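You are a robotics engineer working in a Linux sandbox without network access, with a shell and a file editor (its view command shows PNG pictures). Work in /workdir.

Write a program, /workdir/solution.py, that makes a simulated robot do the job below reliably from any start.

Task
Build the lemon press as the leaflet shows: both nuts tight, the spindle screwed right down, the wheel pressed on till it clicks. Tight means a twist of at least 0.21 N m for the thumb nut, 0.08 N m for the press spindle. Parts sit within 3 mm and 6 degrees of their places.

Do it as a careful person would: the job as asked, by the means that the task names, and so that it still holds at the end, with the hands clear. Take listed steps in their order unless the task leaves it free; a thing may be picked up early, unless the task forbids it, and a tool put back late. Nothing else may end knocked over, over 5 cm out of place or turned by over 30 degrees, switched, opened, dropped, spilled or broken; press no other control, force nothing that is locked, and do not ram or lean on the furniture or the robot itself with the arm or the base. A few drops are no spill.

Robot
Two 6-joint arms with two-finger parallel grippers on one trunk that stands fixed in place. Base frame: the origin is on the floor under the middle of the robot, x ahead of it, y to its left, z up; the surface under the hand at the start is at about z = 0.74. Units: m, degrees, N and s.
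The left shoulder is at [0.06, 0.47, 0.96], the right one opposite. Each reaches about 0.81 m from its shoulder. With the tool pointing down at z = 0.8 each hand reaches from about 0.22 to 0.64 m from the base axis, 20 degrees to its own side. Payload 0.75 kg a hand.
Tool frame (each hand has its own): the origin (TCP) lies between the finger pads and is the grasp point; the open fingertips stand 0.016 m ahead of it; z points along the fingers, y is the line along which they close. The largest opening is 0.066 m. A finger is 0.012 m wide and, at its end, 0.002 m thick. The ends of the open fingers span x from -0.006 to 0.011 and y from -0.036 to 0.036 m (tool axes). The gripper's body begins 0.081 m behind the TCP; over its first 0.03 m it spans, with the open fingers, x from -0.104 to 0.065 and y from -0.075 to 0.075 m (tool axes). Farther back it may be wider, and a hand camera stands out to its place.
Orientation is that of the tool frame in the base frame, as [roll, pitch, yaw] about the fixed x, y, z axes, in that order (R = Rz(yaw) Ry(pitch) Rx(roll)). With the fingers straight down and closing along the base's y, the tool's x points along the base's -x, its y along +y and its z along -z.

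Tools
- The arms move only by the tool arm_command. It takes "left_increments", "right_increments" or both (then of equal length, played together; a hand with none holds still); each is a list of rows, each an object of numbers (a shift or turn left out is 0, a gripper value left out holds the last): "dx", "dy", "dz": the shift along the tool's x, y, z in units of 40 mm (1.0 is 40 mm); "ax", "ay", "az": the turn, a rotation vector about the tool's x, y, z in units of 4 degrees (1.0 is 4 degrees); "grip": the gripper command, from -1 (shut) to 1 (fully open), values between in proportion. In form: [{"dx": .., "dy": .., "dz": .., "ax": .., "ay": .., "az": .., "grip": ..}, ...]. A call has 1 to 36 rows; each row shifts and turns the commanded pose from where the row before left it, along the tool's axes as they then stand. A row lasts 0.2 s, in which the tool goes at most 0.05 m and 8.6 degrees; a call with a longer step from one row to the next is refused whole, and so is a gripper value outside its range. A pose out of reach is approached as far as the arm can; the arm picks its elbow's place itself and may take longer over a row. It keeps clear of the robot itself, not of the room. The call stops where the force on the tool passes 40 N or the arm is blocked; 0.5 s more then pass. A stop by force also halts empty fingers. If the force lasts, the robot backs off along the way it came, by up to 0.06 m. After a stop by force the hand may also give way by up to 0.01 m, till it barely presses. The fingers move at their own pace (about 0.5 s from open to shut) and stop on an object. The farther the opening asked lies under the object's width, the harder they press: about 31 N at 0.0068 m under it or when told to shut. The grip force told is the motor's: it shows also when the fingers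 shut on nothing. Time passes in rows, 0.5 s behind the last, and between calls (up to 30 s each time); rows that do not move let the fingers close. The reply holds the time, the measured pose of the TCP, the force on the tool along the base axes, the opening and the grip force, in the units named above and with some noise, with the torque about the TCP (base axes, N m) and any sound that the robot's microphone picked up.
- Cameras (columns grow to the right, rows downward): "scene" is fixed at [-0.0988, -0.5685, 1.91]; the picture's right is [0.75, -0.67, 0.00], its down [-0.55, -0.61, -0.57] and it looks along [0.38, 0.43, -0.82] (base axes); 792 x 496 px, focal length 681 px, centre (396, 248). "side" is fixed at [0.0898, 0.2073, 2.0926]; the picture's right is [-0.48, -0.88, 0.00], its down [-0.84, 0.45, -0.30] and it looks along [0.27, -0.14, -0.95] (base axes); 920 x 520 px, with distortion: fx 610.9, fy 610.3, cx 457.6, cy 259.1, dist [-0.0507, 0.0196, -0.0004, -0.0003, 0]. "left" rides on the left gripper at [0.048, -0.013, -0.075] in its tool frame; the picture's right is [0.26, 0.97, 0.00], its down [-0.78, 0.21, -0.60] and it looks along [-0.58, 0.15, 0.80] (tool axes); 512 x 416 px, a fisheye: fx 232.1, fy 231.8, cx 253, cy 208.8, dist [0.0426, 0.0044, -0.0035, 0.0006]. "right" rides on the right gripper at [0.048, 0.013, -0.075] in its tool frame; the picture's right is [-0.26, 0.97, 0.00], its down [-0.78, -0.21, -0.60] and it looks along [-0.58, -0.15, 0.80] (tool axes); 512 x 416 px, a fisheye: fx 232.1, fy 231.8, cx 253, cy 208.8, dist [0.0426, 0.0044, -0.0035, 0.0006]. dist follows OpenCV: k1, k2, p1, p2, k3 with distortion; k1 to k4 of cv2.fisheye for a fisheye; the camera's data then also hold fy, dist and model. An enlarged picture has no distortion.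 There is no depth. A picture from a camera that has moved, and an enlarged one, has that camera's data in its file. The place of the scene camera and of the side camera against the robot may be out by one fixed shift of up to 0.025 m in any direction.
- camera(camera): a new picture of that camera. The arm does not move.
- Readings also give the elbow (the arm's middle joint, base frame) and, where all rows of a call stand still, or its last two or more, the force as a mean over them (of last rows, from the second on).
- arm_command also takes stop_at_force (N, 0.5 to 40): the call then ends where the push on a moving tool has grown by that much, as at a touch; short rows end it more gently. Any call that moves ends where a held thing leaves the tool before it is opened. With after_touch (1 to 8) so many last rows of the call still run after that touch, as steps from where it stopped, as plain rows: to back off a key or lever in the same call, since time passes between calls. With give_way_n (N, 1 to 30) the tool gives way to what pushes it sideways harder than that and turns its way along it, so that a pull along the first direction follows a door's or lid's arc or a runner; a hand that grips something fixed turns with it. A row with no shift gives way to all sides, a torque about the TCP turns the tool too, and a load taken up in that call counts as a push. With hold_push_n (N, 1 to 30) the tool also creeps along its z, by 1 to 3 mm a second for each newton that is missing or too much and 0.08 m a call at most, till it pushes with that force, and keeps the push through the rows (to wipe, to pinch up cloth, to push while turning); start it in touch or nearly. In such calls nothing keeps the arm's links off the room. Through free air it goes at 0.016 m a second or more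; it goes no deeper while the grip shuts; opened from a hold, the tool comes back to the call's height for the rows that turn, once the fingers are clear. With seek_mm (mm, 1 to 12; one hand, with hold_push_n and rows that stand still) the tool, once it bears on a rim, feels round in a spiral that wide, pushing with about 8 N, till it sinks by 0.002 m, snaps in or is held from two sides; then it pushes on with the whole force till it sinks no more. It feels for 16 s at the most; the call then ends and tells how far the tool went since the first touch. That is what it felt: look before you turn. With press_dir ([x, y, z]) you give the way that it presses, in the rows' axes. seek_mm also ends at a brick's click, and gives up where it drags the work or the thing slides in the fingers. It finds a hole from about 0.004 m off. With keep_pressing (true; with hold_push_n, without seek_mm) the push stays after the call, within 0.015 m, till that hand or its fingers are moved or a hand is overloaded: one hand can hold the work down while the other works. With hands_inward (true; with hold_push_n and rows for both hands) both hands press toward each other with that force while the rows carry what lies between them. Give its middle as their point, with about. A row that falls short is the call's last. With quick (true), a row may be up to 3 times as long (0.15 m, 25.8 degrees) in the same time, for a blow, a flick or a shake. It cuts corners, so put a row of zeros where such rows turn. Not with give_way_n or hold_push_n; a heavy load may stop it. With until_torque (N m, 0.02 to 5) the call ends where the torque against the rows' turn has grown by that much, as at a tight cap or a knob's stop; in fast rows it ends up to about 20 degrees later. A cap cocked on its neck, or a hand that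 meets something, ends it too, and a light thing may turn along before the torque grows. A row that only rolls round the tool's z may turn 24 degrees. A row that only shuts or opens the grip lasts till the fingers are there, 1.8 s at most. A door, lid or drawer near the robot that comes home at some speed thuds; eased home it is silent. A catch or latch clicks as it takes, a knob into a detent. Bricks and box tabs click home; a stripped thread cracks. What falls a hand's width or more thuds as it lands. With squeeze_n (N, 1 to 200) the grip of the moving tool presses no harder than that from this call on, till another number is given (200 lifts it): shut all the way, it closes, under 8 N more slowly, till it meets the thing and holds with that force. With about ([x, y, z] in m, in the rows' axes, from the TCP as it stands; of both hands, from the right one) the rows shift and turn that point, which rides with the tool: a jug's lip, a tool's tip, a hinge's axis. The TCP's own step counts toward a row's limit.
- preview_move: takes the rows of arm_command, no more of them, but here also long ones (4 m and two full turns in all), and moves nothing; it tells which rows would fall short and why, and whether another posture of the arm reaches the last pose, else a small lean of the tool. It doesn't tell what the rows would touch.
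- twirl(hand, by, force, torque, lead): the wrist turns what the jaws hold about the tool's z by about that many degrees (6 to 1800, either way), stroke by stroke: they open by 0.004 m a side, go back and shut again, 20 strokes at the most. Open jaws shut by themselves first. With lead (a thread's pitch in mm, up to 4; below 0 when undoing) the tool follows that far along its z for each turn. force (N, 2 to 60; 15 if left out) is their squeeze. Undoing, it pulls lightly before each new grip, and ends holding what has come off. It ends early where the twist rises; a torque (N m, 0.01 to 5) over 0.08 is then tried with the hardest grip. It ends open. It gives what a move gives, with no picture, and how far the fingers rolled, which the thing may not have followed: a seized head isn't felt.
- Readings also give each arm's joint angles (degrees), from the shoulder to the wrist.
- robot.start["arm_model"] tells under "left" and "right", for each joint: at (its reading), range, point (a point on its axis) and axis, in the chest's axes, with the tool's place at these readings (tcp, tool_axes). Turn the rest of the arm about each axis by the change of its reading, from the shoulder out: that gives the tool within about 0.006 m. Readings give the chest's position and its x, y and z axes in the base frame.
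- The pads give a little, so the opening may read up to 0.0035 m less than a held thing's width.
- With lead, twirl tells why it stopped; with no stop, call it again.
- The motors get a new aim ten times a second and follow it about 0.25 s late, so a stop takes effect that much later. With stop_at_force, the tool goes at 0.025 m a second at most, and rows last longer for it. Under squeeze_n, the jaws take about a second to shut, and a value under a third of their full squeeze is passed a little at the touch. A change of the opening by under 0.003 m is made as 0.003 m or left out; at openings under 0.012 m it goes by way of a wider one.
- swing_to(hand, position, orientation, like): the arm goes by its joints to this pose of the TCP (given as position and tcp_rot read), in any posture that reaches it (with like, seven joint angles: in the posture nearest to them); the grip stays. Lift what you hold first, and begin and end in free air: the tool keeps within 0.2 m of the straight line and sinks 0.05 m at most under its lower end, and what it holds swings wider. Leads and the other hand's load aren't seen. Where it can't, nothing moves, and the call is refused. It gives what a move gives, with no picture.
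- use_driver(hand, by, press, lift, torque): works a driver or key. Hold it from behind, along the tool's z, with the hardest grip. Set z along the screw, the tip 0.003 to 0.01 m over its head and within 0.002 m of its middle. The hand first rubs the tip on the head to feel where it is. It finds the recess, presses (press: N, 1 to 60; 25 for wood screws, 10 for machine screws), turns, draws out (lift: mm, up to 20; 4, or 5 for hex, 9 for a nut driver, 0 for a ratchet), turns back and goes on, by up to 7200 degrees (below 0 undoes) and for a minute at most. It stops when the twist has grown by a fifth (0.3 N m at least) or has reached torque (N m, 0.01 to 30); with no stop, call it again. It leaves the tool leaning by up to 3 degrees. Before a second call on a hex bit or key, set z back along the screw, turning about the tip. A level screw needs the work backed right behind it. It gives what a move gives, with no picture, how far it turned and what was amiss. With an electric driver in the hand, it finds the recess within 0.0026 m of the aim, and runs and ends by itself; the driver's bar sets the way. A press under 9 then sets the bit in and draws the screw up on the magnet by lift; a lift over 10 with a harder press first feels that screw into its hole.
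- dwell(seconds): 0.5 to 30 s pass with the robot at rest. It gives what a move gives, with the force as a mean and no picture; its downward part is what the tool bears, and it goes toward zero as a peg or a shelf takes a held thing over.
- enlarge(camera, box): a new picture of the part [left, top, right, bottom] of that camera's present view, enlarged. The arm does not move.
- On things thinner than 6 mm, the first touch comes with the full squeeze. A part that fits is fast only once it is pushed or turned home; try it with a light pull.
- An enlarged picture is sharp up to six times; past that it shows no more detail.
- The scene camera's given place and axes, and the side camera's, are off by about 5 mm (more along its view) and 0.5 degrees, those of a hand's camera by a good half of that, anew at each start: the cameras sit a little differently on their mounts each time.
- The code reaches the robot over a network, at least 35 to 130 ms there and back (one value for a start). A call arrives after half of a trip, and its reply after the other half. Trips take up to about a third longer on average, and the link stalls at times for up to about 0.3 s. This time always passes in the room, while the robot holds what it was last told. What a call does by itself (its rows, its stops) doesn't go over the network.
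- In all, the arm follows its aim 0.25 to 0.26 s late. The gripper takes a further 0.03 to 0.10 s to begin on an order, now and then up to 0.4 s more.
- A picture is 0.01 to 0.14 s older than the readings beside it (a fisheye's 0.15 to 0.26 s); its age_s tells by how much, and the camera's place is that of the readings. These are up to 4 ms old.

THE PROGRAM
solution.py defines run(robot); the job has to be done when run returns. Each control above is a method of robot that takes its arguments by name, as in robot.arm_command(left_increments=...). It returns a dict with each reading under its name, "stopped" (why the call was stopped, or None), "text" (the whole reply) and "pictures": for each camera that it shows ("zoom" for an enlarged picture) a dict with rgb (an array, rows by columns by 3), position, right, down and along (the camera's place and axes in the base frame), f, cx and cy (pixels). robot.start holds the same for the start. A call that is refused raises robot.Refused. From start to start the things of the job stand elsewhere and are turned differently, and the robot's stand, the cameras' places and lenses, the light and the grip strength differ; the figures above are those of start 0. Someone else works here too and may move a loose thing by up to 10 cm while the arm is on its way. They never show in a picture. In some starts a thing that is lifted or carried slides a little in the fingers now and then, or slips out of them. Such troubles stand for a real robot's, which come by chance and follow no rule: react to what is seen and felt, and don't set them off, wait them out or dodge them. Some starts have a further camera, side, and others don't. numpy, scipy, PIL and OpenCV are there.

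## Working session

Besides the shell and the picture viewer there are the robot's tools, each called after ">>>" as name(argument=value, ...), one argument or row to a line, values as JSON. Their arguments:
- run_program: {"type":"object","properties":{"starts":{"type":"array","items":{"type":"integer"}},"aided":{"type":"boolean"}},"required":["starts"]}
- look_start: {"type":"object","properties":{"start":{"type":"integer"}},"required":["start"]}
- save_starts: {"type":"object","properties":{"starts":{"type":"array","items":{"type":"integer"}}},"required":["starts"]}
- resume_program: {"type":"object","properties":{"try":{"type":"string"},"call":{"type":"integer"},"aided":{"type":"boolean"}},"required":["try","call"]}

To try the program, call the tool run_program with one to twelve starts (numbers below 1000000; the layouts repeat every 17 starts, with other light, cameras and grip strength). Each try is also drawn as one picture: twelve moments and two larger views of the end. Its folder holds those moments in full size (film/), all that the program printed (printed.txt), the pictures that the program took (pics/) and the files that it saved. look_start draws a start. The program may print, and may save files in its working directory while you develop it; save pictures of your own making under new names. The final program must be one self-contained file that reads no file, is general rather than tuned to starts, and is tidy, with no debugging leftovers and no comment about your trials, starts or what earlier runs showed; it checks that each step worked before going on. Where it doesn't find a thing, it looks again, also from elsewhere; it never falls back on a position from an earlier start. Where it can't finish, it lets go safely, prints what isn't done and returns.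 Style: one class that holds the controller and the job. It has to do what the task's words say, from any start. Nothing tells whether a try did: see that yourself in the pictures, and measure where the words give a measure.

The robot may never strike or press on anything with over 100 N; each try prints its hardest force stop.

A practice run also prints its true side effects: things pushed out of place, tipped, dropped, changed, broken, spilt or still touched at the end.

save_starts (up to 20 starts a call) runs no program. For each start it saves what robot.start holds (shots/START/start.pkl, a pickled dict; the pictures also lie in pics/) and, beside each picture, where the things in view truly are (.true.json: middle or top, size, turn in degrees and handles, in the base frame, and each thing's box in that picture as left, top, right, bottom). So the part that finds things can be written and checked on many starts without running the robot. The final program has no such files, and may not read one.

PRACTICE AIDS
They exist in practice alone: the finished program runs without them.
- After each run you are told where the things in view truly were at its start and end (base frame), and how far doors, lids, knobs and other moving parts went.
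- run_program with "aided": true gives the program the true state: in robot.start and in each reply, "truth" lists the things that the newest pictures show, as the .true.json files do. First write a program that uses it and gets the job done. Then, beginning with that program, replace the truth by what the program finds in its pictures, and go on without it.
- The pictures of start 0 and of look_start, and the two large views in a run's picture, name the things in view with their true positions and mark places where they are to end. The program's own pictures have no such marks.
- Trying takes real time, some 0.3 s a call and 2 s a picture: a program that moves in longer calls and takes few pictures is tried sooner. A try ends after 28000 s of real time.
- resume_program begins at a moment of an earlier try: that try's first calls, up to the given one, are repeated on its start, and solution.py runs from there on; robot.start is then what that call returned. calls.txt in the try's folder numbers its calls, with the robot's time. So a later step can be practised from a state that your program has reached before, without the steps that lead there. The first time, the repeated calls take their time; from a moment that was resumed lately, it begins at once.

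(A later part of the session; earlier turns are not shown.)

```bash
cd /workdir && cat src/60_handling.py src/65_screw.py
```

```text
    # ----------------------------------------------------------------------------------------------- handling

    def look(self, arm):
        arm.view = self.make_view(self.robot.camera(camera=arm.side)["pictures"][arm.side], arm.camera)
        return arm.view

    def confirm(self, view, body, *spreads):
        """Looks for a body where it should be, allowing it more play only where that fits clearly better.
        True if it shows there in its colours."""
        recall = best = self.remember()
        needed = 0.55
        for spread in spreads or [np.zeros(6)]:
            self.loosen(body, spread)
            share = self.observe(view, body)
            if share > needed and self.resemblance(view, [body])[1] > max(0.25, 1.1 - share):
                best, needed = self.remember(), share + 0.13
            recall()
            if needed > 0.88:
                break
        best()
        return best is not recall

    def root_of(self, body):
        return body if body.parent is None or body.parent.kind == "arm" else self.root_of(body.parent)

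    def sight(self, view, body):
        """True if a resting body, or what it stands in, shows about where it should be."""
        root = self.root_of(body)
        if root.parent is not None:
            return self.confirm(view, body, *SLIPS)
        nudge = FLAT * [1, 1, 0, 0, 0, 40 / root.shape.radius]
        found = self.confirm(view, root, 0.4 * nudge, 4 * nudge)
        return found if root is body else self.confirm(view, body)

    def shows(self, arm, marks):
        """True if enough of one of the marks lies open to the arm's camera to tell where it is."""
        return any(len(self.edges(arm.view, mark.shape, invert(self.where(arm.camera)) @ self.where(mark),
                                  self.screens(arm.camera, mark))[0]) > 70 for mark in marks)

    def vantage(self, arm, hover, marks):
        """The pose nearest to a hover from which the marks show past the load."""
        points = self.obstacles(arm, self.other(arm))
        offsets = sorted(itertools.product((0, -45, 45, -90, 90), (0, -45, 45, -90, 90), (0, 45, 120, 160)), key=length)
        try:
            for offset in offsets:
                pose = shift(*offset) @ hover
                if self.effort(arm, [pose]) < np.inf and (not any(offset) or self.room(arm, pose, arm.opening, points, arm.held) > 8):
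                    arm.joints = self.joints_for(arm, pose)
                    if self.shows(arm, marks):
                        return pose
        finally:
            arm.joints = self.latest.stances[BOTH.index(arm.side)][0]
        return hover

    def holds(self, arm, view):
        return arm.opening > arm.grasp.width - 7 and self.confirm(view, arm.held, *SLIPS)

    def watch_load(self, arm, marks=()):
        """Looks how the load sits in the fingers and where the marks are that it is to meet."""
        view = self.look(arm)
        if not self.holds(arm, view):
            raise self.Trouble(f"the {arm.held.kind} is not in the fingers as it should be")
        if marks and not any([self.sight(view, marks[0])] + [self.confirm(view, mark) for mark in marks[1:]]) \
                and self.shows(arm, marks):
            self.lost = self.root_of(marks[0])
            raise self.Trouble(f"the {marks[0].kind} is not where it was")

    def close_in(self, arm, body, grasp):
        """Brings the open fingers round a body by sight and shuts them."""
        planned = self.where(body) @ grasp.pose
        self.travel(arm, planned @ shift(z=-STAND_OFF), grasp.opening)
        for distance in (STAND_OFF / 2, 0):
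            if not self.sight(self.look(arm), body):
                self.lost = body
                raise self.Trouble(f"the {body.kind} is not where it was")
            goal = self.where(body) @ grasp.pose
            if np.abs(twist_between(planned, goal)).max() > 9:
                raise self.Trouble(f"the {body.kind} has been moved")
            if not distance:
                self.settle(arm, goal @ shift(z=-STAND_OFF / 2), 2.5)
            self.slide(arm, goal @ shift(z=-distance - 1), 7, rest=1)
        self.settle(arm, goal, 0.9 if grasp.use == "twirl" else 1.2, height=0.6)
        self.set_grip(arm, 0)
        if abs(arm.opening + 1.5 - grasp.width) > 4:
            self.let_go(arm, grasp.opening)
            raise self.Trouble(f"the fingers missed the {body.kind}")

    def pick(self, arm, body, grasp):
        """Takes a body from where it rests, or from the other hand."""
        giver = self.other(arm)
        if giver.held is not body:
            self.park(giver)
        self.close_in(arm, body, grasp)
        along = twist_between(self.where(arm), self.where(body) @ grasp.pose) * [1, 0, 1, 0, 1, 0]
        self.put(body, arm, pose_of(along) @ invert(grasp.pose), [0.5, 0.25, 0.5, 1.5, 0.7, 0.7], kept=[1, 0, 1, 0, 1, 0])
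        arm.held, arm.grasp = body, grasp
        if giver.held is body:
            self.let_go(giver, giver.grasp.opening + 10)
            self.park(giver)
        else:
            self.slide(arm, shift(z=body.rise) @ self.where(arm), 6, rest=1)
        self.watch_load(arm)

    def let_go(self, arm, opening):
        arm.held, arm.aim_known = None, False
        self.set_grip(arm, opening)
        self.slide(arm, self.where(arm) @ shift(z=-STAND_OFF), 9, rest=1)

    def other(self, arm):
        return self.arms["right" if arm.side == "left" else "left"]

    def lower(self, arm, pose, speed=4.0):
        """Goes down to a pose in short stages, pressing a little if need be, and tells how far above it the tool stays."""
        distance = self.where(arm)[2, 3] - pose[2, 3]
        for height in np.linspace(distance, 0, int(max(distance, 0) / 18) + 2)[1:]:
            stage = shift(z=height) @ pose
            self.slide(arm, stage, speed)
            lag = self.where(arm)[2, 3] - stage[2, 3]
            if lag > (5 if height else 2):
                self.play([(arm, [arm.aim + (self.line(arm, stage, stage, 1)[0] - arm.joints) * min(1, 6 / lag)])])
                if self.where(arm)[2, 3] > stage[2, 3] + 5:
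                    break
        return self.where(arm)[2, 3] - pose[2, 3]

    def above(self, arm, goal, seat, height):
        """The tool's pose that holds its load at a height over its seat."""
        return self.where(goal.parent) @ shift(z=height) @ seat @ invert(arm.held.pose)

    def line_up(self, arm, goal, seat, aside=(0, 0)):
        """Brings the load's foot by sight to just over where it enters."""
        for _ in range(3):
            self.slide(arm, self.above(arm, goal, seat, goal.entry + 7), 6, rest=1)
            before = self.above(arm, goal, seat, 0)
            self.watch_load(arm, goal.marks)
            if np.abs(twist_between(before, self.above(arm, goal, seat, 0))).max() < 2.5:
                break
        foot = place_points(arm.held.pose @ invert(seat), (seat @ shift(*arm.held.shape.middle))[:3, 3] * [1, 1, 0]
                            + UP * place_points(seat, arm.held.shape.corners)[:, 2].min())
        self.settle(arm, shift(*aside) @ self.above(arm, goal, seat, goal.entry + 3), 0.7, foot,
                    arm.held.shape.half[0] * (arm.held.kind not in ROUND))

    def enter(self, arm, goal, seat):
        """Starts the load into its seat, trying a little aside where it bears on a rim or gives way in the fingers."""
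        depth = min(goal.lead_in, goal.entry - goal.drop)
        for aside in PECKS:
            self.line_up(arm, goal, seat, aside)
            lag = self.lower(arm, shift(*aside) @ self.above(arm, goal, seat, goal.entry - depth))
            if depth < 4:
                return
            if lag < 0.5 * depth:
                self.watch_load(arm)
                load = invert(self.where(goal.parent)) @ self.where(arm.held)
                if place_points(load - seat, arm.held.shape.corners)[:, 2].max() < goal.entry - depth + 5.5:
                    return
        self.back_out(arm, goal, seat, "does not go in")

    def back_out(self, arm, goal, seat, complaint):
        """Lifts a load that is stuck straight out of its seat, and raises Trouble."""
        load = invert(self.where(goal.parent)) @ self.where(arm.held)
        rise = goal.entry + HOVER - place_points(load - seat, arm.held.shape.corners)[:, 2].min()
        self.slide(arm, shift(z=rise) @ self.where(arm), 7)
        raise self.Trouble(f"the {arm.held.kind} {complaint}")

    def put_in(self, arm, goal, seat):
        """Lowers the load into its seat and lets go."""
        body = arm.held
        self.enter(arm, goal, seat)
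        if self.lower(arm, self.above(arm, goal, seat, goal.drop - 1.5), 6) > 4.5:
            self.back_out(arm, goal, seat, "sticks on its way in")
        self.release(arm, goal, seat)
        self.check_seat(arm, body, goal)

    def release(self, arm, goal, seat):
        self.put(arm.held, goal.parent, seat, goal.play, kept=FLAT * (goal.parent is None))
        arm.held.rise = max(RISE, goal.entry + 10)
        self.let_go(arm, arm.grasp.width + 2 * RELEASE)

    @staticmethod
    def seated(body, goal):
        """True if the belief has the body in its seat."""
        if goal.parent is None or body.parent is not goal.parent or goal.loose:
            return False
        offset = place_points(body.pose, body.shape.middle) - place_points(goal.seat, body.shape.middle)
        offset[2] -= np.clip(offset[2], 0, goal.thread)
        turns = [twist_between(goal.seat @ alike, body.pose)[3:] * [1, 1, body.kind not in ROUND] for alike in goal.alike]
        return length(offset) < 2.6 and length(np.array(turns)).min() < 5

    def check_seat(self, arm, body, goal):
        """Raises Trouble unless the body shows in its seat."""
        view = self.look(arm)
        for mark in goal.marks:
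            self.confirm(view, mark)
        recall = self.remember()
        if not (self.confirm(view, body, *SEAT_DOUBTS) if goal.parent else self.sight(view, body)):
            self.lost = body
            raise self.Trouble(f"the {body.kind} is not where it was put")
        if goal.parent:
            if not self.seated(body, goal):
                raise self.Trouble(f"the {body.kind} is not seated")
            recall()
            self.confirm(view, body)

    @staticmethod
    def goal_for(body, parent, seat, **details):
        """Where a body is to go. Heights are counted from the seat: at the entry it meets its counterpart, at the drop
        it is let go, at the thread it begins to screw. It goes freely by the lead-in at least, and the play tells how
        loosely it sits. The marks are looked at on the way in. A push fit is loose until it has snapped in."""
        return Record(**{**dict(parent=parent, seat=seat, alike=ALIKE[body.kind], entry=0.0, drop=0.0, thread=0.0, lead_in=7.0,
                                play=FLAT * [0.4, 0.4, 0, 0, 0, 0.5], marks=[], loose=False, sides=BOTH,
                                uses=("carry", "twirl"), finish=None), **details})

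    def set_aside(self, body, goal, keep_clear=()):
        """Moves a body to a free spot on the table from where one grasp takes it to its goal, if it has one."""
        holder = [arm.side for arm in self.arms.values() if arm.held is body]
        for sides in (goal.sides, BOTH, *([side] for side in BOTH)):
            for pose in self.free_poses(body, sides, keep_clear):
                stop = self.goal_for(body, None, pose, uses=("carry", "twirl", "shift"), sides=holder or BOTH)
                if self.plan(body, self.where(body), stop) and (goal.seat is None or self.plan(body, pose, goal, fresh=True)):
                    return self.carry(body, stop)
        raise self.Trouble(f"no hand can take the {body.kind} where it belongs")

    def fetch(self, body, goal):
        """Takes a body and holds it over its goal; gives the arm and the seat."""
        if self.where(body)[2, 3] < 0:
            self.lost = self.root_of(body)
            raise self.Trouble(f"the {self.lost.kind} has not been found")
        plan = self.plan(body, self.where(body), goal)
        if plan is None:
            self.set_aside(body, goal)
            plan = self.plan(body, self.where(body), goal)
        if plan and plan.arm.held is not body:
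            self.pick(plan.arm, body, plan.grasp)
            plan = self.plan(body, self.where(body), goal)
        if plan is None:
            raise self.Trouble(f"the {body.kind} cannot be taken to its place from where it is")
        arm, seat = plan.arm, plan.seat
        if goal.parent:
            body.places = [(goal.parent, seat)] + [place for place in body.places if place[0] is not goal.parent]
        self.park(self.other(arm))
        hover = self.above(arm, goal, seat, goal.entry + HOVER)
        vantage = self.vantage(arm, hover, goal.marks) if goal.marks else hover
        self.travel(arm, vantage)
        self.watch_load(arm, goal.marks)
        moved = self.above(arm, goal, seat, goal.entry + HOVER)
        if np.abs(twist_between(vantage, moved)).max() > 8:
            self.travel(arm, moved)
        return arm, seat

    def carry(self, body, goal):
        if not self.seated(body, goal):
            arm, seat = self.fetch(body, goal)
            (goal.finish or self.put_in)(arm, goal, seat)

    def persist(self, action, *arguments):
        """Tries an action until it works, and between tries sorts out what has gone wrong."""
        for tries_left in range(5, -1, -1):
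            try:
                return action(*arguments)
            except self.Trouble:
                if not tries_left:
                    raise
            self.recover()

    def put_down(self, arm):
        """Lowers whatever the fingers hold onto a free part of the table until it touches, and lets go."""
        body, tool = arm.held, self.where(arm)
        height = length(place_points(body.pose, body.shape.corners)).max() + 10
        for spot in self.free_poses(body, [arm.side], ()):
            for pose in (shift(*spot[:3, 3] - self.where(body)[:3, 3]) @ tool, leaning(arm.side, spot[:3, 3])):
                steps = [shift(z=TABLE + z - pose[2, 3]) @ pose for z in np.arange(height, 20, -5)]
                if self.effort(arm, steps) < np.inf and self.room(arm, steps[-1], WIDEST, self.obstacles(arm), grazing=True) > 3:
                    self.travel(arm, steps[0])
                    any(self.lower(arm, step) > 3.5 for step in steps)
                    self.put(body, None, self.where(body), np.zeros(6))
                    return self.let_go(arm, min(WIDEST, arm.opening + 20))
        raise self.Trouble(f"there is no room to put the {body.kind} down")

    def recover(self):
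        """Frees a hand whose load is gone or askew, and searches for what is missing."""
        for arm in self.arms.values():
            if arm.held and not self.holds(arm, self.look(arm)):
                self.lost = arm.held
                if arm.opening > 0.2:
                    self.put_down(arm)
                else:
                    self.put(self.lost, None, self.where(self.lost), np.zeros(6))
                    arm.held = None
        if self.lost:
            self.search(self.lost)
            self.lost = None
    # ----------------------------------------------------------------------------------------------- screwing

    @staticmethod
    def wound(arm):
        """How far the wrist has turned from the beginning of a stroke."""
        return arm.joints[5] * JOINT_SIGNS[arm.side][5] + STROKE / 2

    def stroke(self, arm, degrees, pace=23.0, **options):
        """Turns what the fingers hold and gives the twist that it then resists with."""
        reply = self.roll(arm, degrees, pace, **options)
        return max(reply[arm.side + "_ft_torque"][2], options.get("until_torque", 0) if reply["stopped"] else 0)

    def start_thread(self, arm, goal, seat):
        """Sets the load on its thread, gives it the first turn under a light push and opens the fingers."""
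        body, seat = arm.held, seat @ turn("z", self.wound(arm))
        self.travel(arm, self.above(arm, goal, seat, goal.entry + HOVER))
        self.watch_load(arm, goal.marks)
        self.enter(arm, goal, seat)
        if self.lower(arm, self.above(arm, goal, seat, goal.thread - 3), 3) > 6.5:
            self.back_out(arm, goal, seat, "sticks before its thread")
        self.roll(arm, STROKE, until_torque=0.2)
        self.watch_load(arm)
        height = (invert(self.where(goal.parent)) @ self.where(body))[2, 3]
        self.put(body, goal.parent, shift(*seat[:2, 3], height), [0.2, 0.2, 1, 0.2, 0.2, 0])
        arm.held = None
        self.slide(arm, self.where(arm))
        self.set_grip(arm, arm.grasp.opening)

    def take_thread(self, arm, body, goal, squeeze):
        """Winds the wrist back and shuts the fingers on a part that sits on its thread, wherever the hand is."""
        grasp = next(grasp for grasp in GRASPS[body.kind] if grasp.use == "twirl")

        def wound_back():
            pose = self.where(body) @ grasp.pose
            joints = self.line(arm, pose, pose, 1)[0]
            return pose @ turn("z", -joints[5] * JOINT_SIGNS[arm.side][5] - STROKE / 2)

        if length(self.where(arm)[:3, 3] - wound_back()[:3, 3]) > 12:
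            self.park(self.other(arm))
            self.close_in(arm, body, Record(**dict(vars(grasp), pose=invert(self.where(body)) @ wound_back())))
        if arm.opening < grasp.width + 4:
            self.set_grip(arm, grasp.opening)
        self.renew_aim(arm)
        sunk = wound_back()[2, 3] - self.where(arm)[2, 3]
        if sunk > 0.5:
            self.slide(arm, shift(z=sunk + 1) @ self.where(arm), 2, rest=1)
        self.roll(arm, -self.wound(arm))
        self.loosen(body, [0, 0, 1 + goal.pitch / 2, 0, 0, 0])
        if not self.sight(self.look(arm), body):
            self.let_go(arm, grasp.opening)
            self.lost = body
            raise self.Trouble(f"the {body.kind} is not on its thread")
        self.settle(arm, wound_back(), 0.9, height=0.6)
        self.set_grip(arm, 0, squeeze_n=squeeze)
        if abs(arm.opening + 1 - grasp.width) > 3:
            self.let_go(arm, grasp.opening)
            raise self.Trouble(f"the fingers missed the {body.kind}")

    def catch_thread(self, arm, body, goal):
        """Lifts a part that has slid past the start of its thread, and lets it down on that slowly."""
        for height in (goal.thread + 4, goal.thread - 3):
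            before = self.where(arm)
            self.slide(arm, shift(z=goal.seat[2, 3] + height - body.pose[2, 3]) @ before, 1.2, rest=1)
            body.pose = shift(z=self.where(arm)[2, 3] - before[2, 3]) @ body.pose
        self.loosen(body, [0, 0, 2, 0, 0, 0])

    def screw_home(self, body, goal):
        """Runs a part down its thread with a light grip, then tightens it in small steps, well past its torque."""
        arm = self.arms[min(goal.sides, key=lambda side: length(self.where(body)[:3, 3] - SHOULDER[side]))]
        try:
            for _ in range(int(1.5 * goal.thread / goal.pitch * 360 / STROKE) + 3):
                self.take_thread(arm, body, goal, LIGHT_GRIP)
                near = body.pose[2, 3] < goal.seat[2, 3] + 2 + goal.pitch
                if self.stroke(arm, STROKE, 12 if near else 23, until_torque=0.13) >= 0.13:
                    break
            else:
                self.catch_thread(arm, body, goal)
                raise self.Trouble(f"the {body.kind} does not come to its stop")
            self.take_thread(arm, body, goal, goal.grip)
            twists = []
            while len(twists) < 13 and max(twists, default=0) < goal.torque + 0.13:
                twists.append(self.stroke(arm, 2))
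            self.roll(arm, (arm.joints - arm.aim)[5] * JOINT_SIGNS[arm.side][5])
        finally:
            self.set_grip(arm, 2 * body.shape.half[0] + 14, squeeze_n=HARD_GRIP)
        if body.pose[2, 3] > goal.seat[2, 3] + 3 or max(twists) < goal.torque + 0.06:
            raise self.Trouble(f"the {body.kind} is not tight")
        self.let_go(arm, arm.opening)
```

```bash
cd /workdir && cat src/70_job.py dev0.py dev1.py cfg.py build.py
```

```text
    # ---------------------------------------------------------------------------------------------- searching

    def view_from(self, arm, pose):
        """A view of the table from a pose; the fingers in it tell where the camera sits on the hand."""
        self.park(self.other(arm))
        self.travel(arm, pose, None if arm.held else WIDEST)
        return self.look(arm)

    def scan(self, stations):
        return [self.view_from(self.arms[side], shift(x, sign * y, z) @ turn("y", 180 - tilt) @ turn("z", sign * twist))
                for side, sign in zip(BOTH, (-1, 1)) for x, y, z, tilt, twist in stations]

    def survey(self):
        """Finds the parts and what else stands on the table, and calibrates the arms on them."""
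        views, missing = [], [body for body in self.bodies if body.kind in RESTINGS and body.parent is None]
        for stations in STATIONS:
            views += self.scan(stations)
            for view in views[::2]:
                self.revisit(view)
                for finger in view.camera.parent.fingers:
                    self.observe(view, finger)
            missing = [body for body in missing if not self.find(body, views, RESTINGS[body.kind][:1])]
            if not missing:
                return self.map_clutter(views)
        raise self.Trouble("not found: " + ", ".join(body.kind for body in missing))

    def look_round(self, spot):
        """Views of a spot from up to three sides, by the hand that is nearer to it."""
        arm, views = min(self.arms.values(), key=lambda arm: length(spot - SHOULDER[arm.side]) + 150 * bool(arm.held)), []
        for twist in (0, 70, -70):
            poses = [leaning(arm.side, spot, tilt, twist) @ shift(z=-distance) for distance in (140, 210, 280) for tilt in range(0, 49, 12)]
            pose = next((pose for pose in poses if self.effort(arm, [pose]) < np.inf
                         and self.room(arm, pose, WIDEST, self.obstacles(arm), arm.held) > 25), None)
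            if pose is not None:
                views.append(self.view_from(arm, pose))
        return views

    def count_sightings(self, views, test, *arguments):
        count = 0
        for view in views:
            self.revisit(view)
            count += test(view, *arguments)
        self.revisit(self.latest)
        return count

    def search(self, body):
        """Looks for a body in the places made for it, then on the table round where it last was, then all over it."""
        if self.where(body)[2, 3] > 0:
            body.last_seen = self.where(body)
        spot = body.last_seen[:3, 3] * [1, 1, 0] + (TABLE + 30) * UP
        views = self.look_round(spot)
        if body.parent is None and self.count_sightings(views, self.sight, body) > 1:
            return
        for parent, pose in body.places:
            if length(self.where(parent)[:3, 3] - spot) < 200:
                self.put(body, parent, pose, np.zeros(6))
                if not self.count_sightings(views, self.sight, self.root_of(parent)):
                    self.search(self.root_of(parent))
                if self.count_sightings(views, self.confirm, body, *SEAT_DOUBTS) > 1:
                    return
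        self.put(body, None, AWAY, np.zeros(6))
        body.rise = RISE
        restings = [(turn("z", yaw_of(body.last_seen @ invert(resting)) - period / 2) @ resting, period)
                    for resting, period in RESTINGS[body.kind]]
        if not (self.find(body, views, restings) or any(self.find(body, self.scan(stations), restings) for stations in STATIONS)):
            raise self.Trouble(f"the {body.kind} cannot be found")

    # ------------------------------------------------------------------------------------------------ the base

    def base_path(self, target, bend):
        """Poses of the base on its way to a target; the bend tells how late it moves sideways."""
        start = self.where(self.base)
        step = np.r_[target[:2, 3] - start[:2, 3], yaw_of(invert(start) @ target)]
        return [on_table(*np.r_[start[:2, 3], yaw_of(start)] + step * [share, share ** bend, share ** bend])
                for share in np.linspace(0, 1, 25)]

    def awkwardness(self, pose):
        """How badly a base at this pose suits the arms: the left works upright all over the pan, the right at its rod."""
        left, right = (length((pose[:3, 3] - SHOULDER[side])[:2]) for side in ("left", "right"))
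        rod = length((place_points(pose, np.array([ROD_OFFSET, 0, 0])) - SHOULDER["right"])[:2])
        overhang = self.front - place_points(pose, self.base.shape.corners[:12])[:, 0].min()
        return (2 * max(0, left - 535) + 0.5 * max(0, right - 570) + 2 * max(0, overhang + 8) + 0.5 * abs(yaw_of(pose) + 90)
                + 10 * (max(0, left - 562) + max(0, rod - 565) + max(0, overhang - 25)))

    def plan_base(self):
        """The way to the handiest place that the base can be drawn to without meeting anything but the nuts."""
        others = cKDTree(self.obstacles(self.base, *self.nuts, *self.arms.values())[:, :2])
        outline = self.base.shape.points[self.base.shape.points[:, 2] < 2]
        least = min(9, others.query(place_points(self.where(self.base), outline)[:, :2])[0].min() - 1)
        targets = [on_table(*pose) for pose in itertools.product(range(320, 460, 6), range(-40, 170, 6), range(-120, -59, 6))]
        best, best_cost = None, np.inf
        for cost, target in sorted(((self.awkwardness(target), target) for target in targets), key=lambda pair: pair[0]):
            if cost >= best_cost:
                break
            spare = others.query(place_points(target, outline)[:, :2])[0].min()
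            cost += 2 * max(0, 25 - spare)
            if spare > 9 and cost < best_cost:
                for path in (self.base_path(target, bend) for bend in (1, 2.5, 0.5)):
                    if others.query(np.vstack([place_points(pose, outline)[:, :2] for pose in path]))[0].min() > least:
                        best, best_cost = path, cost
                        break
        if best is None:
            raise self.Trouble("there is no room for the base within reach")
        return best

    def rod_grasp(self, arm, path):
        """The grasp of the rod on an arm's side that serves all along the base's way."""
        points = self.obstacles(*self.arms.values(), self.base)
        own = self.skin_of(self.base, path[0])[0]
        grasps = [grasp for grasp in GRASPS["base"] if (grasp.pose[0, 3] > 0) == (arm.side == "right")]
        efforts = [self.effort(arm, self.pick_poses(path[0] @ grasp.pose, 0) + self.pick_poses(path[-1] @ grasp.pose, 0))
                   + abs((path[0] @ grasp.pose)[0, 0]) for grasp in grasps]
        for k in np.argsort(efforts)[:np.isfinite(efforts).sum()]:
            pose, opening = path[0] @ grasps[k].pose, grasps[k].opening
            if (self.room(arm, pose, opening, own) > 4 and min(self.room(arm, at, opening, points) for at in self.pick_poses(pose, 0)) > 6
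                    and self.room(arm, pose, opening, self.obstacles(arm, self.base)) > 25):
                return grasps[k]
        raise self.Trouble("the base's rods are out of reach")

    def draw_base_near(self):
        """Clears the nuts out of the way and draws the base by both rods to where the hands can work upright."""
        path = self.plan_base()
        if self.awkwardness(self.where(self.base)) < self.awkwardness(path[-1]) + 22:
            return
        swept = [place_points(pose, self.base.shape.skin[::20])[:, :2] for pose in path[::3] + [on_table(self.front + 95, 10, 90)]]
        self.nuts.sort(key=lambda nut: -self.where(nut)[1, 3])
        for nut, side in zip(self.nuts, BOTH):
            if min(length(points - self.where(nut)[:2, 3]).min() for points in swept) < 40:
                self.set_aside(nut, self.goal_for(nut, None, None, sides=[side]), swept)
        arms = list(self.arms.values())
        self.park(*arms)
        try:
            for arm in arms:
                arm.grasp = self.rod_grasp(arm, path)
                self.close_in(arm, self.base, arm.grasp)
            grips = [invert(self.where(self.base)) @ self.where(arm) for arm in arms]
            path = [pose @ pose_of(share * twist_between(path[0], self.where(self.base))) for pose, share in zip(path, np.linspace(1, 0, len(path)))]
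            self.play([(arm, self.aims_along(arm, [self.line(arm, pose @ grip, pose @ grip, 1)[0] for pose in path]))
                       for arm, grip in zip(arms, grips)])
            self.play([(arm, np.linspace(arm.aim, arm.aim + self.line(arm, path[-1] @ grip, path[-1] @ grip, 1)[0] - arm.joints, 4))
                       for arm, grip in zip(arms, grips)])
        finally:
            holding = [arm for arm in arms if 2 < arm.opening < 12]
            if len(holding) == 2:
                left, right = (place_points(self.where(arm), np.array([3, 0, 4.1])) for arm in arms)
                self.put(self.base, None, on_table(*(left + right)[:2] / 2, np.arctan2(*(right - left)[1::-1]) / RADIAN),
                         FLAT * [2, 2, 0, 0, 0, 1])
            for arm in holding:
                self.play([(arm, [arm.joints + self.leads(arm, arm.joints).mean(axis=0)])])
                self.let_go(arm, arm.grasp.opening)
        for arm in arms:
            if not self.sight(self.look(arm), self.base):
                self.lost = self.base
                raise self.Trouble("the base is not where it was drawn to")
        if self.awkwardness(self.where(self.base)) > self.awkwardness(path[-1]) + 30:
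            raise self.Trouble("the base has not come along")

    # ------------------------------------------------------------------------------------------------- the job

    def fit_pan(self):
        self.persist(self.carry, self.pan, self.goal_for(self.pan, self.base, shift(z=PLATE_TOP), entry=8, marks=[self.base]))

    def fit_staves(self):
        for stave, angle in zip(self.staves, range(90, 450, 36)):
            seat = turn("z", angle) @ shift(POCKET_RADIUS, 0, PAN_FLOOR) @ turn("z", 90)
            self.persist(self.carry, stave, self.goal_for(stave, self.pan, seat, entry=BOSS_TOP - PAN_FLOOR, marks=[self.base, self.pan],
                                                          play=[0.4, 0.4, 0.1, 0.5, 0.5, 1.5]))

    def fit_hoop(self):
        seat = shift(z=PAN_FLOOR + STAVE_LENGTH + 3 - HOOP_HEIGHT)
        self.persist(self.carry, self.hoop, self.goal_for(self.hoop, self.pan, seat, entry=12, drop=5, marks=[self.base, self.pan],
                                                          play=[0.7, 0.7, 0.2, 0.2, 0.2, 0]))

    def fit_ram(self):
        self.persist(self.carry, self.ram, self.goal_for(self.ram, self.pan, shift(z=BOSS_TOP), entry=54, marks=[self.base, self.pan, self.hoop],
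                                                         play=[0.8, 0.8, 0.2, 0.1, 0.1, 0]))

    def fit_tubes(self):
        for tube, x in zip(self.tubes, (-ROD_OFFSET, ROD_OFFSET)):
            self.persist(self.carry, tube, self.goal_for(tube, self.base, shift(x, 0, PLATE_TOP), entry=ROD_TOP - PLATE_TOP,
                                                         marks=[self.base, self.pan]))

    def fit_beam(self):
        height = PLATE_TOP + TUBE_LENGTH
        self.persist(self.carry, self.beam, self.goal_for(self.beam, self.base, shift(z=height), entry=ROD_TOP - height,
                                                          marks=[self.base, self.pan, *self.tubes], play=[0.3, 0.3, 0.2, 0.2, 0.1, 0.2]))

    def fit_nuts(self):
        height = PLATE_TOP + TUBE_LENGTH + BEAM_HEIGHT
        for nut, x in zip(self.nuts, (-ROD_OFFSET, ROD_OFFSET)):
            goal = self.goal_for(nut, self.base, shift(x, 0, height), sides=["left" if x < 0 else "right"], entry=ROD_TOP - height, lead_in=4.5, thread=8.7, uses=["twirl"],
                                 marks=[self.base, self.beam], finish=self.start_thread, pitch=1.25, torque=0.21, grip=HARD_GRIP)
            self.persist(self.carry, nut, goal)
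            self.persist(self.screw_home, nut, goal)

    def offer(self, arm, goal, seat):
        """The load stays where it is, for the other hand to take."""

    def bring_spindle(self, goal):
        """The spindle lies on its side, so the right hand takes it by the thread and offers its collar to the left."""
        if self.arms["left"].held is not self.spindle and not self.seated(self.spindle, goal):
            meeting = shift(self.where(self.base)[0, 3], 0, TABLE + 205) @ turn("x", -45)
            self.carry(self.spindle, self.goal_for(self.spindle, None, meeting, uses=["offer"], sides=["right"], finish=self.offer))
        self.carry(self.spindle, goal)

    def fit_spindle(self):
        height = PLATE_TOP + BOSS_TOP + RAM_HEIGHT + THREAD_LENGTH
        goal = self.goal_for(self.spindle, self.base, shift(z=height), entry=PLATE_TOP + TUBE_LENGTH + BEAM_HEIGHT + THREAD_LENGTH - height,
                             thread=10.0, uses=["twirl"], sides=["left"], marks=[self.base, self.beam], finish=self.start_thread,
                             pitch=2.0, torque=0.08, grip=LIGHT_GRIP)
        self.persist(self.bring_spindle, goal)
        self.persist(self.screw_home, self.spindle, goal)

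    def press_on(self, arm, goal, seat):
        """Sets the load on its peg and presses ever harder until it clicks."""
        body = arm.held
        self.enter(arm, goal, seat)
        self.lower(arm, self.above(arm, goal, seat, 2))
        try:
            for force in (8, 13, *range(17, 40, 3)):
                if goal.loose:
                    self.push(arm, self.where(body)[:3, 3], force)
                    goal.loose = not self.has_clicked()
        except self.Trouble:
            goal.loose = not self.has_clicked()
        self.push(arm, self.where(body)[:3, 3], 0)
        if goal.loose:
            raise self.Trouble(f"the {body.kind} does not click")
        self.release(arm, goal, seat)
        self.check_seat(arm, body, goal)

    def has_clicked(self):
        return "snap" in self.latest.heard or "click" in self.latest.heard

    def fit_wheel(self):
        self.persist(self.carry, self.wheel, self.goal_for(self.wheel, self.spindle, shift(z=COLLAR_HEIGHT), entry=STUB_TOP - COLLAR_HEIGHT,
                                                           loose=True, marks=[self.base, self.beam], finish=self.press_on))


    def stand_down(self):
        """Puts down what the hands still hold and takes them clear."""
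        for arm in self.arms.values():
            if arm.held and arm.opening > 0.2:
                self.put_down(arm)
            arm.held = None
            self.park(arm)
import pickle, time, traceback
class Spy:
    """records every call"""
    def __init__(s,robot): s._r=robot; s.start=robot.start; s.Refused=robot.Refused; s.rec=[]; s.tag='start'; s.keep('start',{},robot.start); s.t=0
    def keep(s,name,k,r):
        d={a:v for a,v in r.items() if a!='pictures'}; d['call']=name; d['args']=k; d['tag']=s.tag
        d['pictures']={c:dict(p,rgb=cv2.imencode('.png',p['rgb'])[1]) for c,p in r.get('pictures',{}).items()}; s.rec.append(d); s.t=r.get('time_s',getattr(s,'t',0))
    def __getattr__(s,name):
        def f(**k):
            r=getattr(s._r,name)(**k); s.keep(name,k,r); return r
        return f
    def save(s): pickle.dump(s.rec,open('rec.pkl','wb'))
LOG=open('log.txt','w') if __name__!='offline' else None
def log(*a): print(*a,file=LOG,flush=True)
np.set_printoptions(precision=2,suppress=True,linewidth=200)
import functools,io
def P(T): return np.round(np.r_[T[:3,3],Rotation.from_matrix(T[:3,:3]).as_euler('ZYX',True)],1)
def brief(x):
    if isinstance(x,Record):
        if hasattr(x,'side'): return x.side[0].upper()
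        if hasattr(x,'kind'): return x.kind
        if hasattr(x,'cost') and hasattr(x,'arm'): return f'<{x.arm.side} cost {x.cost:.2f} tilt {angle_between(x.pick[:3,2],-UP):.0f}/{angle_between(x.put[:3,2],-UP):.0f} {x.grasp.use}>'
        return '.'
    if isinstance(x,np.ndarray): return str(P(x)) if x.shape==(4,4) else str(x.round(1)) if x.size<7 else '#'
    if isinstance(x,(float,np.floating)): return f'{x:.2f}'
    if isinstance(x,(list,tuple)): return '('+','.join(map(brief,x))+')' if len(x)<5 else '#'
    return str(x)[:40]
DEPTH=[0]
def traced(name,extra=None,head=False):
    f=getattr(PressBuilder,name)
    def g(s,*a,**k):
        if head: log(' '*DEPTH[0]+f'[{len(s.robot.rec)-1} t{s.robot.t:.0f}]>',name,*map(brief,a))
        DEPTH[0]+=head; t0=time.process_time(); pre=extra(s,a,None) if extra else None
        try: r=f(s,*a,**k)
        except PressBuilder.Trouble as e:
            if not getattr(e,'told',0): log(' '*DEPTH[0]+'TROUBLE',name,e); e.told=1
            raise
        finally: DEPTH[0]-=head
        dt=time.process_time()-t0
        if not head: log(' '*DEPTH[0]+f'[{len(s.robot.rec)-1}]',name,*[brief(x) for x in a if isinstance(x,Record) and hasattr(x,'kind')],'->',brief(r) if not isinstance(r,dict) else '',extra(s,a,pre) if extra else '',f'cpu{dt:.1f}' if dt>.6 else '')
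        return r
    setattr(PressBuilder,name,g)
def x_conf(s,a,pre):
    if pre is None: s.obs=[]; return invert(s.where(a[0].camera))@s.where(a[1])@shift(*a[1].shape.middle)
    T=invert(s.where(a[0].camera))@s.where(a[1])@shift(*a[1].shape.middle); return f'{twist_between(pre,T).round(1)} {s.obs}'
def x_move(s,a,pre): return 1 if pre is None else f'miss {(s.where(a[0])-a[1])[:3,3].round(1)} calls {len(s.robot.rec)-s.n0}' if 1 else 0
def x_move(s,a,pre):
    if pre is None: return len(s.robot.rec)
    return f'miss {(s.where(a[0])-a[1])[:3,3].round(1)} n{len(s.robot.rec)-pre}'
_obs,_res=PressBuilder.observe,PressBuilder.resemblance
def obs(s,v,b): r=_obs(s,v,b); s.__dict__.setdefault('obs',[]).append(round(float(r),2)); return r
def res(s,v,b): r=_res(s,v,b); s.__dict__.setdefault('obs',[]).append([round(float(x),2) for x in r]); return r
PressBuilder.observe,PressBuilder.resemblance=obs,res
for n in 'put_down look_round pick put_in set_aside search recover survey draw_base_near check_seat line_up close_in'.split()+[n for n in 'start_thread screw_home press_on offer hand_over'.split() if hasattr(PressBuilder,n)]: traced(n,head=True)
traced('confirm',x_conf); traced('settle',x_move); traced('lower',x_move); traced('travel',x_move); traced('plan'); traced('stroke',lambda s,a,p:1 if p is None else f'wound {s.wound(a[0]):.0f}'); traced('take_thread',lambda s,a,p:1 if p is None else f'z {a[1].pose[2,3]:.1f} tcp {(invert(s.where(a[1]))@s.where(a[0]))[:3,3].round(1)}'); traced('find',lambda s,a,p: 1 if p is None else P(s.where(a[0])))
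def x_push(s,a,p):
    if p is None: return 1
    r=s.robot.rec[-1]; arm=a[0]
    return f"F {r[arm.side+'_force']} T {r[arm.side+'_ft_torque']} lead {(arm.aim-arm.joints).round(2)} tcp {P(s.where(arm))} load {P(invert(s.where(s.base))@s.where(arm.held)) if arm.held else ''} "+' | '.join(l for l in r['text'].splitlines() if not l.startswith(('left','right','chest','time')))
traced('push',x_push); traced('set_grip',lambda s,a,p: 1 if p is None else f'open {a[0].opening:.1f} f {a[0].grip_force}'); traced('plan_base',lambda s,a,p:1)
_look=PressBuilder.look
def look(s,arm):
    v=_look(s,arm); s.robot.rec[-1]['belief']=[(b.kind,s.where(b)) for b in s.bodies]; return v
PressBuilder.look=look
def state(b):
    r=b.robot; b.robot=None
    for a in b.arms.values():
        if getattr(a,'view',None): a.view.slopes={}; a.view.colours={}
    d=pickle.dumps({k:v for k,v in b.__dict__.items()}); b.robot=r; return d
def run(robot):
    spy=Spy(robot); b=PressBuilder(spy); t0=time.time(); steps=STEPS
    if RESUME:
        b.__dict__.update(pickle.load(open(RESUME,'rb'))); b.robot=spy; b.note(robot.start)
    try:
        for name in steps:
            spy.tag=name if isinstance(name,str) else 'x'; log('=====',name,len(spy.rec)-1,'t',spy.t,'real',round(time.time()-t0),'cpu',round(time.process_time()))
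            if name=='draw_base_near': b.persist(b.draw_base_near)
            elif isinstance(name,str): getattr(b,name)()
            else: name(b)
            open(f'after_{spy.tag}_{len(spy.rec)-1}.pkl','wb').write(state(b))
        print('DONE')
    except Exception as e: log(traceback.format_exc()); print('EXC',spy.tag,repr(e))
    spy.save(); print('real',round(time.time()-t0),'robot',spy.t)
RESUME=None
STEPS='survey draw_base_near fit_pan draw_base_near fit_staves fit_hoop fit_ram fit_tubes fit_beam fit_nuts fit_spindle fit_wheel stand_down'.split()
import glob,sys
def core(): return ''.join(open(f).read() for f in sorted(glob.glob('/workdir/src/*.py')))
if __name__=='__main__':
    s=core(); open('/workdir/core.py','w').write(s)
    if len(sys.argv)>1: open('/workdir/solution.py','w').write(s+''.join('\n\n'+open(f).read() for f in sys.argv[1:] if f!='final'))
```

```bash
cd /workdir && cat mock.py m2.sh off.py ed.py; ls lay; ps aux | grep python | head; cat t27.py t38.py
```

```text
# kinematic mock: vision bypassed, layouts from a pickled belief
from off import *
import sys,traceback
class Mock(PressBuilder):
    def play(s,moves,opening=None,**o):
        n=0
        for arm,aims in moves:
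            aims=list(aims); n=max(n,sum(len(s.rows_to(arm,a)) for a in aims)); arm.joints=aims[-1]
            if opening is not None: arm.opening=opening if opening>0 else s.width-1
        s.t+=.2*n+.6; s.latest=Record(stances=[(a.joints,a.opening) for a in s.arms.values()]); s.revisit(s.latest)
    def leads(s,arm,j): return np.zeros((2,6))
    def renew_aim(s,arm): pass
    def look(s,arm): s.looks+=1
    def confirm(s,*a): return True
    def close_in(s,arm,body,grasp): s.width=grasp.width; super().close_in(arm,body,grasp)
    def pick(s,arm,body,grasp):
        s.note_.append(f'{body.kind}{arm.side[0].upper()}{angle_between((s.where(body)@grasp.pose)[:3,2],-UP):.0f}'); super().pick(arm,body,grasp)
    def line_up(s,arm,goal,seat,*a):
        super().line_up(arm,goal,seat,*a); s.note_[-1]+=f'>{angle_between(s.where(arm)[:3,2],-UP):.0f}'+('t' if goal.parent is None else '')
    def start_thread(s,arm,goal,seat): s.put_in(arm,goal,seat)
    def screw_home(s,*a): pass
    def press_on(s,arm,goal,seat): goal.loose=False; s.put_in(arm,goal,seat)
    def shows(s,*a): return True
    def persist(s,action,*a): return action(*a)
def mock(path,steps):
    b=Mock.__new__(Mock); b.__dict__.update(pickle.load(open(path,'rb'))); b.t=0; b.looks=0; b.note_=[]
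    for a in b.arms.values(): a.aim=a.joints
    for x in b.bodies: x.__dict__.setdefault("places",[])
    t0=time.time()
    try:
        for n in steps:
            getattr(b,n)()
            if n=='draw_base_near': T=b.where(b.base); b.note_.append(f'BASE({T[0,3]:.0f},{T[1,3]:.0f},{yaw_of(T):.0f};front {b.front:.0f})')
    except PressBuilder.Trouble as e: b.note_.append('TROUBLE '+str(e)); b.tb=traceback.format_exc()
    return b,f"t{b.t:.0f} looks{b.looks} cpu{time.time()-t0:.0f} "+' '.join(b.note_).replace('staveL0>0 ','s')
if __name__=='__main__':
    exec(open('cfg.py').read())
    for p in sys.argv[1:]: print(p.split('/')[-1],mock(p,STEPS[1:])[1],flush=True)
export OMP_NUM_THREADS=1 OPENBLAS_NUM_THREADS=1; python3 build.py; A=("$@"); h=$(( (${#A[@]}+1)/2 ))
(python3 mock.py "${A[@]:0:$h}" > v/o1.txt 2>&1 & sleep 1; python3 mock.py "${A[@]:$h}" > v/o2.txt 2>&1; wait); cat v/o1.txt v/o2.txt
# offline helpers on top of core
import subprocess; subprocess.run(['python3','/workdir/build.py'])
from core import *
import core,an,time,pickle
from mont import mont
from plot import scat
def rgbpic(p): return dict(p,rgb=p['bgr'][...,::-1])
def tpose(t,dz=0): return on_table(t['centre'][0]*1e3,t['centre'][1]*1e3,t['yaw'])@shift(z=dz)
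def from_truth(b,truth,sd=2):
    th={}
    for t in truth: th.setdefault(t['name'],[]).append(t)
    S=FLAT*[sd,sd,1,1,1,sd/2]; W={}
    def add(k,T,parent=None,s=S): W.setdefault(k,[]).append(b.add_body(k,parent,T,s)); return W[k][-1]
    add('base',tpose(th['press base'][0])); add('pan',tpose(th['juice pan'][0])@shift(y=13))
    for n,k in(('hoop','hoop'),('press ram','ram')):
        if n in th: add(k,tpose(th[n][0]))
    if len(th.get('stave',[]))==10:
        c=np.mean([t['centre'] for t in th['stave']],0)*1e3; r=add('rack',on_table(c[0],c[1],th['stave'][0]['yaw']))
        for s in RACK_SLOTS: add('stave',s,r,[.4,.4,.1,.2,.2,1])
    if len(th.get('spacer tube',[]))==2:
        c=np.mean([t['centre'] for t in th['spacer tube']],0)*1e3; r=add('stand',on_table(c[0],c[1],th['spacer tube'][0]['yaw']))
        for s in STAND_SLOTS: add('tube',s,r,[.4,.4,.1,.2,.2,1])
    return W
def draw(b,view,bodies=None,scale=2,col=(255,0,255),im=None):
    if im is None:
        im=cv2.resize(view.picture['rgb'][...,::-1],None,fx=scale,fy=scale,interpolation=cv2.INTER_CUBIC); im=np.clip(255*(im/255.)**.75,0,255).astype(np.uint8)
    for o in bodies or b.bodies:
        if o.shape is None or o.kind=='palm': continue
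        T=invert(b.where(view.camera))@b.where(o); P,t=b.edges(view,o.shape,T,b.screens(view.camera,o))
        for u in (b.project(view.picture,place_points(T,P))+.5)*scale-.5: cv2.circle(im,(int(u[0]*16),int(u[1]*16)),12,col,-1,cv2.LINE_AA,4)
    return im
def fake(rec):
    st=dict(rec[0]); st['pictures']={k:rgbpic(p) for k,p in st['pictures'].items()}; return PressBuilder(Record(start=st))
def replay_views(run,tag='survey',n=None):
    rec=pickle.load(open(f'/workdir/runs/{run}/rec.pkl','rb')); st=dict(rec[0]); dec=lambda p:dict(p,rgb=cv2.imdecode(p['rgb'],1))
    st['pictures']={k:dec(p) for k,p in st['pictures'].items()}; b=PressBuilder(Record(start=st)); views=[]
    for d in rec[1:]:
        if d['tag']!=tag: continue
        if 'left_position' in d: b.note(d)
        for c,p in d['pictures'].items():
            if c in BOTH: views.append(b.make_view(dec(p),b.arms[c].camera))
    return b,views[:n]
def sub(f,a,b,n=1):
    p='/workdir/src/'+f if not f.startswith('/') else f; s=open(p).read(); assert s.count(a)>=1,(f,a[:60]); assert n!=1 or s.count(a)==1,('many',f,a[:60]); open(p,'w').write(s.replace(a,b))
def method(f,name,text):
    """replace a whole method (incl. decorator) by text"""
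    import re
    p='/workdir/src/'+f; s=open(p).read()
    m=re.search(r'(    @staticmethod\n)?    def '+name+r'\(.*?(?=\n    (?:@|def |# ---)|\Z)',s,re.S); assert m,name
    open(p,'w').write(s[:m.start()]+(text.strip('\n')+'\n' if text else '')+s[m.end()+(0 if text else 1):])
0.pkl
1.pkl
2.pkl
3.pkl
4.pkl
5.pkl
6.pkl
7.pkl
8.pkl
agent     5877  0.0  0.0   4320  2700 ?        S    05:23   0:00 grep python
# offline survey on recorded views
from off import *
import sys
for run in sys.argv[1:]:
    b,views=replay_views(run); t0=time.time(); out=[]
    for view in views[::2]:
        b.revisit(view)
        for f in view.camera.parent.fingers: b.observe(view,f)
    ev=b.evidence; S=[]
    def e(v,x):
        r=ev(v,x)
        if v is cur[0] or not S: pass
        S[-1]+=r; return r
    put=b.put; cur=[None]
    def p(body,parent,*a,**k):
        if parent is not None and parent.kind=='camera': S.append(0)
        return put(body,parent,*a,**k)
    b.evidence=e; b.put=p
    for body in [x for x in b.bodies if x.kind in RESTINGS and x.parent is None]:
        S.clear(); ok=b.find(body,views,RESTINGS[body.kind][:1]); sc='/'.join(f'{x:.1f}' for x in sorted(S)[::-1][:2])
        out.append((f'{body.kind[:3]}({body.pose[0,3]:.0f},{body.pose[1,3]:.0f})' if ok else body.kind.upper()+'!')+sc)
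    print(run[-6:],len(views),f'{time.time()-t0:.0f}s',' '.join(out),flush=True)
# why can't the far spindle be taken
from mock import *
np.set_printoptions(precision=1,suppress=True,linewidth=200)
b=Mock.__new__(Mock); b.__dict__.update(pickle.load(open('runs/017_start1/after_fit_nuts_802.pkl','rb')))
arm=b.arms['right']; body=b.spindle; S=b.where(body); print(S[:3,3],yaw_of(S),'stand',b.where(b.stand)[:2,3],yaw_of(b.where(b.stand)))
pts=b.obstacles(body,*b.arms.values()); own=place_points(S,body.shape.skin); R=[]
for k,g in enumerate(GRASPS['spindle']):
    p=S@g.pose
    if p[2,2]>-.5: continue
    e=b.effort(arm,b.pick_poses(p,20))
    if e<np.inf:
        rooms=[b.room(arm,q,g.opening,pts,grazing=True) for q in b.pick_poses(p,20)]; rt=b.room(arm,p,g.opening,pts[:0],grazing=True)
        R.append((min(rooms),g.use,g.width,round(angle_between(p[:3,2],-UP)),round(float(e),1),np.array(rooms),round(float(rt),1),round(float(b.room(arm,p,g.opening,own)),1),b.joints_for(arm,p)))
for r in sorted(R,key=lambda r:-r[0])[:8]: print(*r[1:])
near=b.clutter[length(b.clutter[:,:2]-S[:2,3])<110]; print(len(near))
im=np.full((600,600,3),255,np.uint8)
for P,c in ((pts,(0,0,0)),(near,(0,0,255)),(own,(255,0,0))):
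    for p in P: cv2.circle(im,(int(300-(p[1]-S[1,3])*2),int(300-(p[0]-S[0,3])*2)),1,c,-1)
cv2.line(im,(300,300),(int(300+(470+S[1,3])*2),int(300+(S[0,3]-60)*2)),(0,160,0))
rec=pickle.load(open('runs/017_start1/rec.pkl','rb')); ims=[im]
for k in (16,18):
    p=rec[k]['pictures'].get('right'); ims.append(cv2.resize(cv2.imdecode(p['rgb'],1)[60:260,200:400,::-1],None,fx=3,fy=3,interpolation=cv2.INTER_CUBIC))
mont(ims,'v/a.png',3,.8)
```

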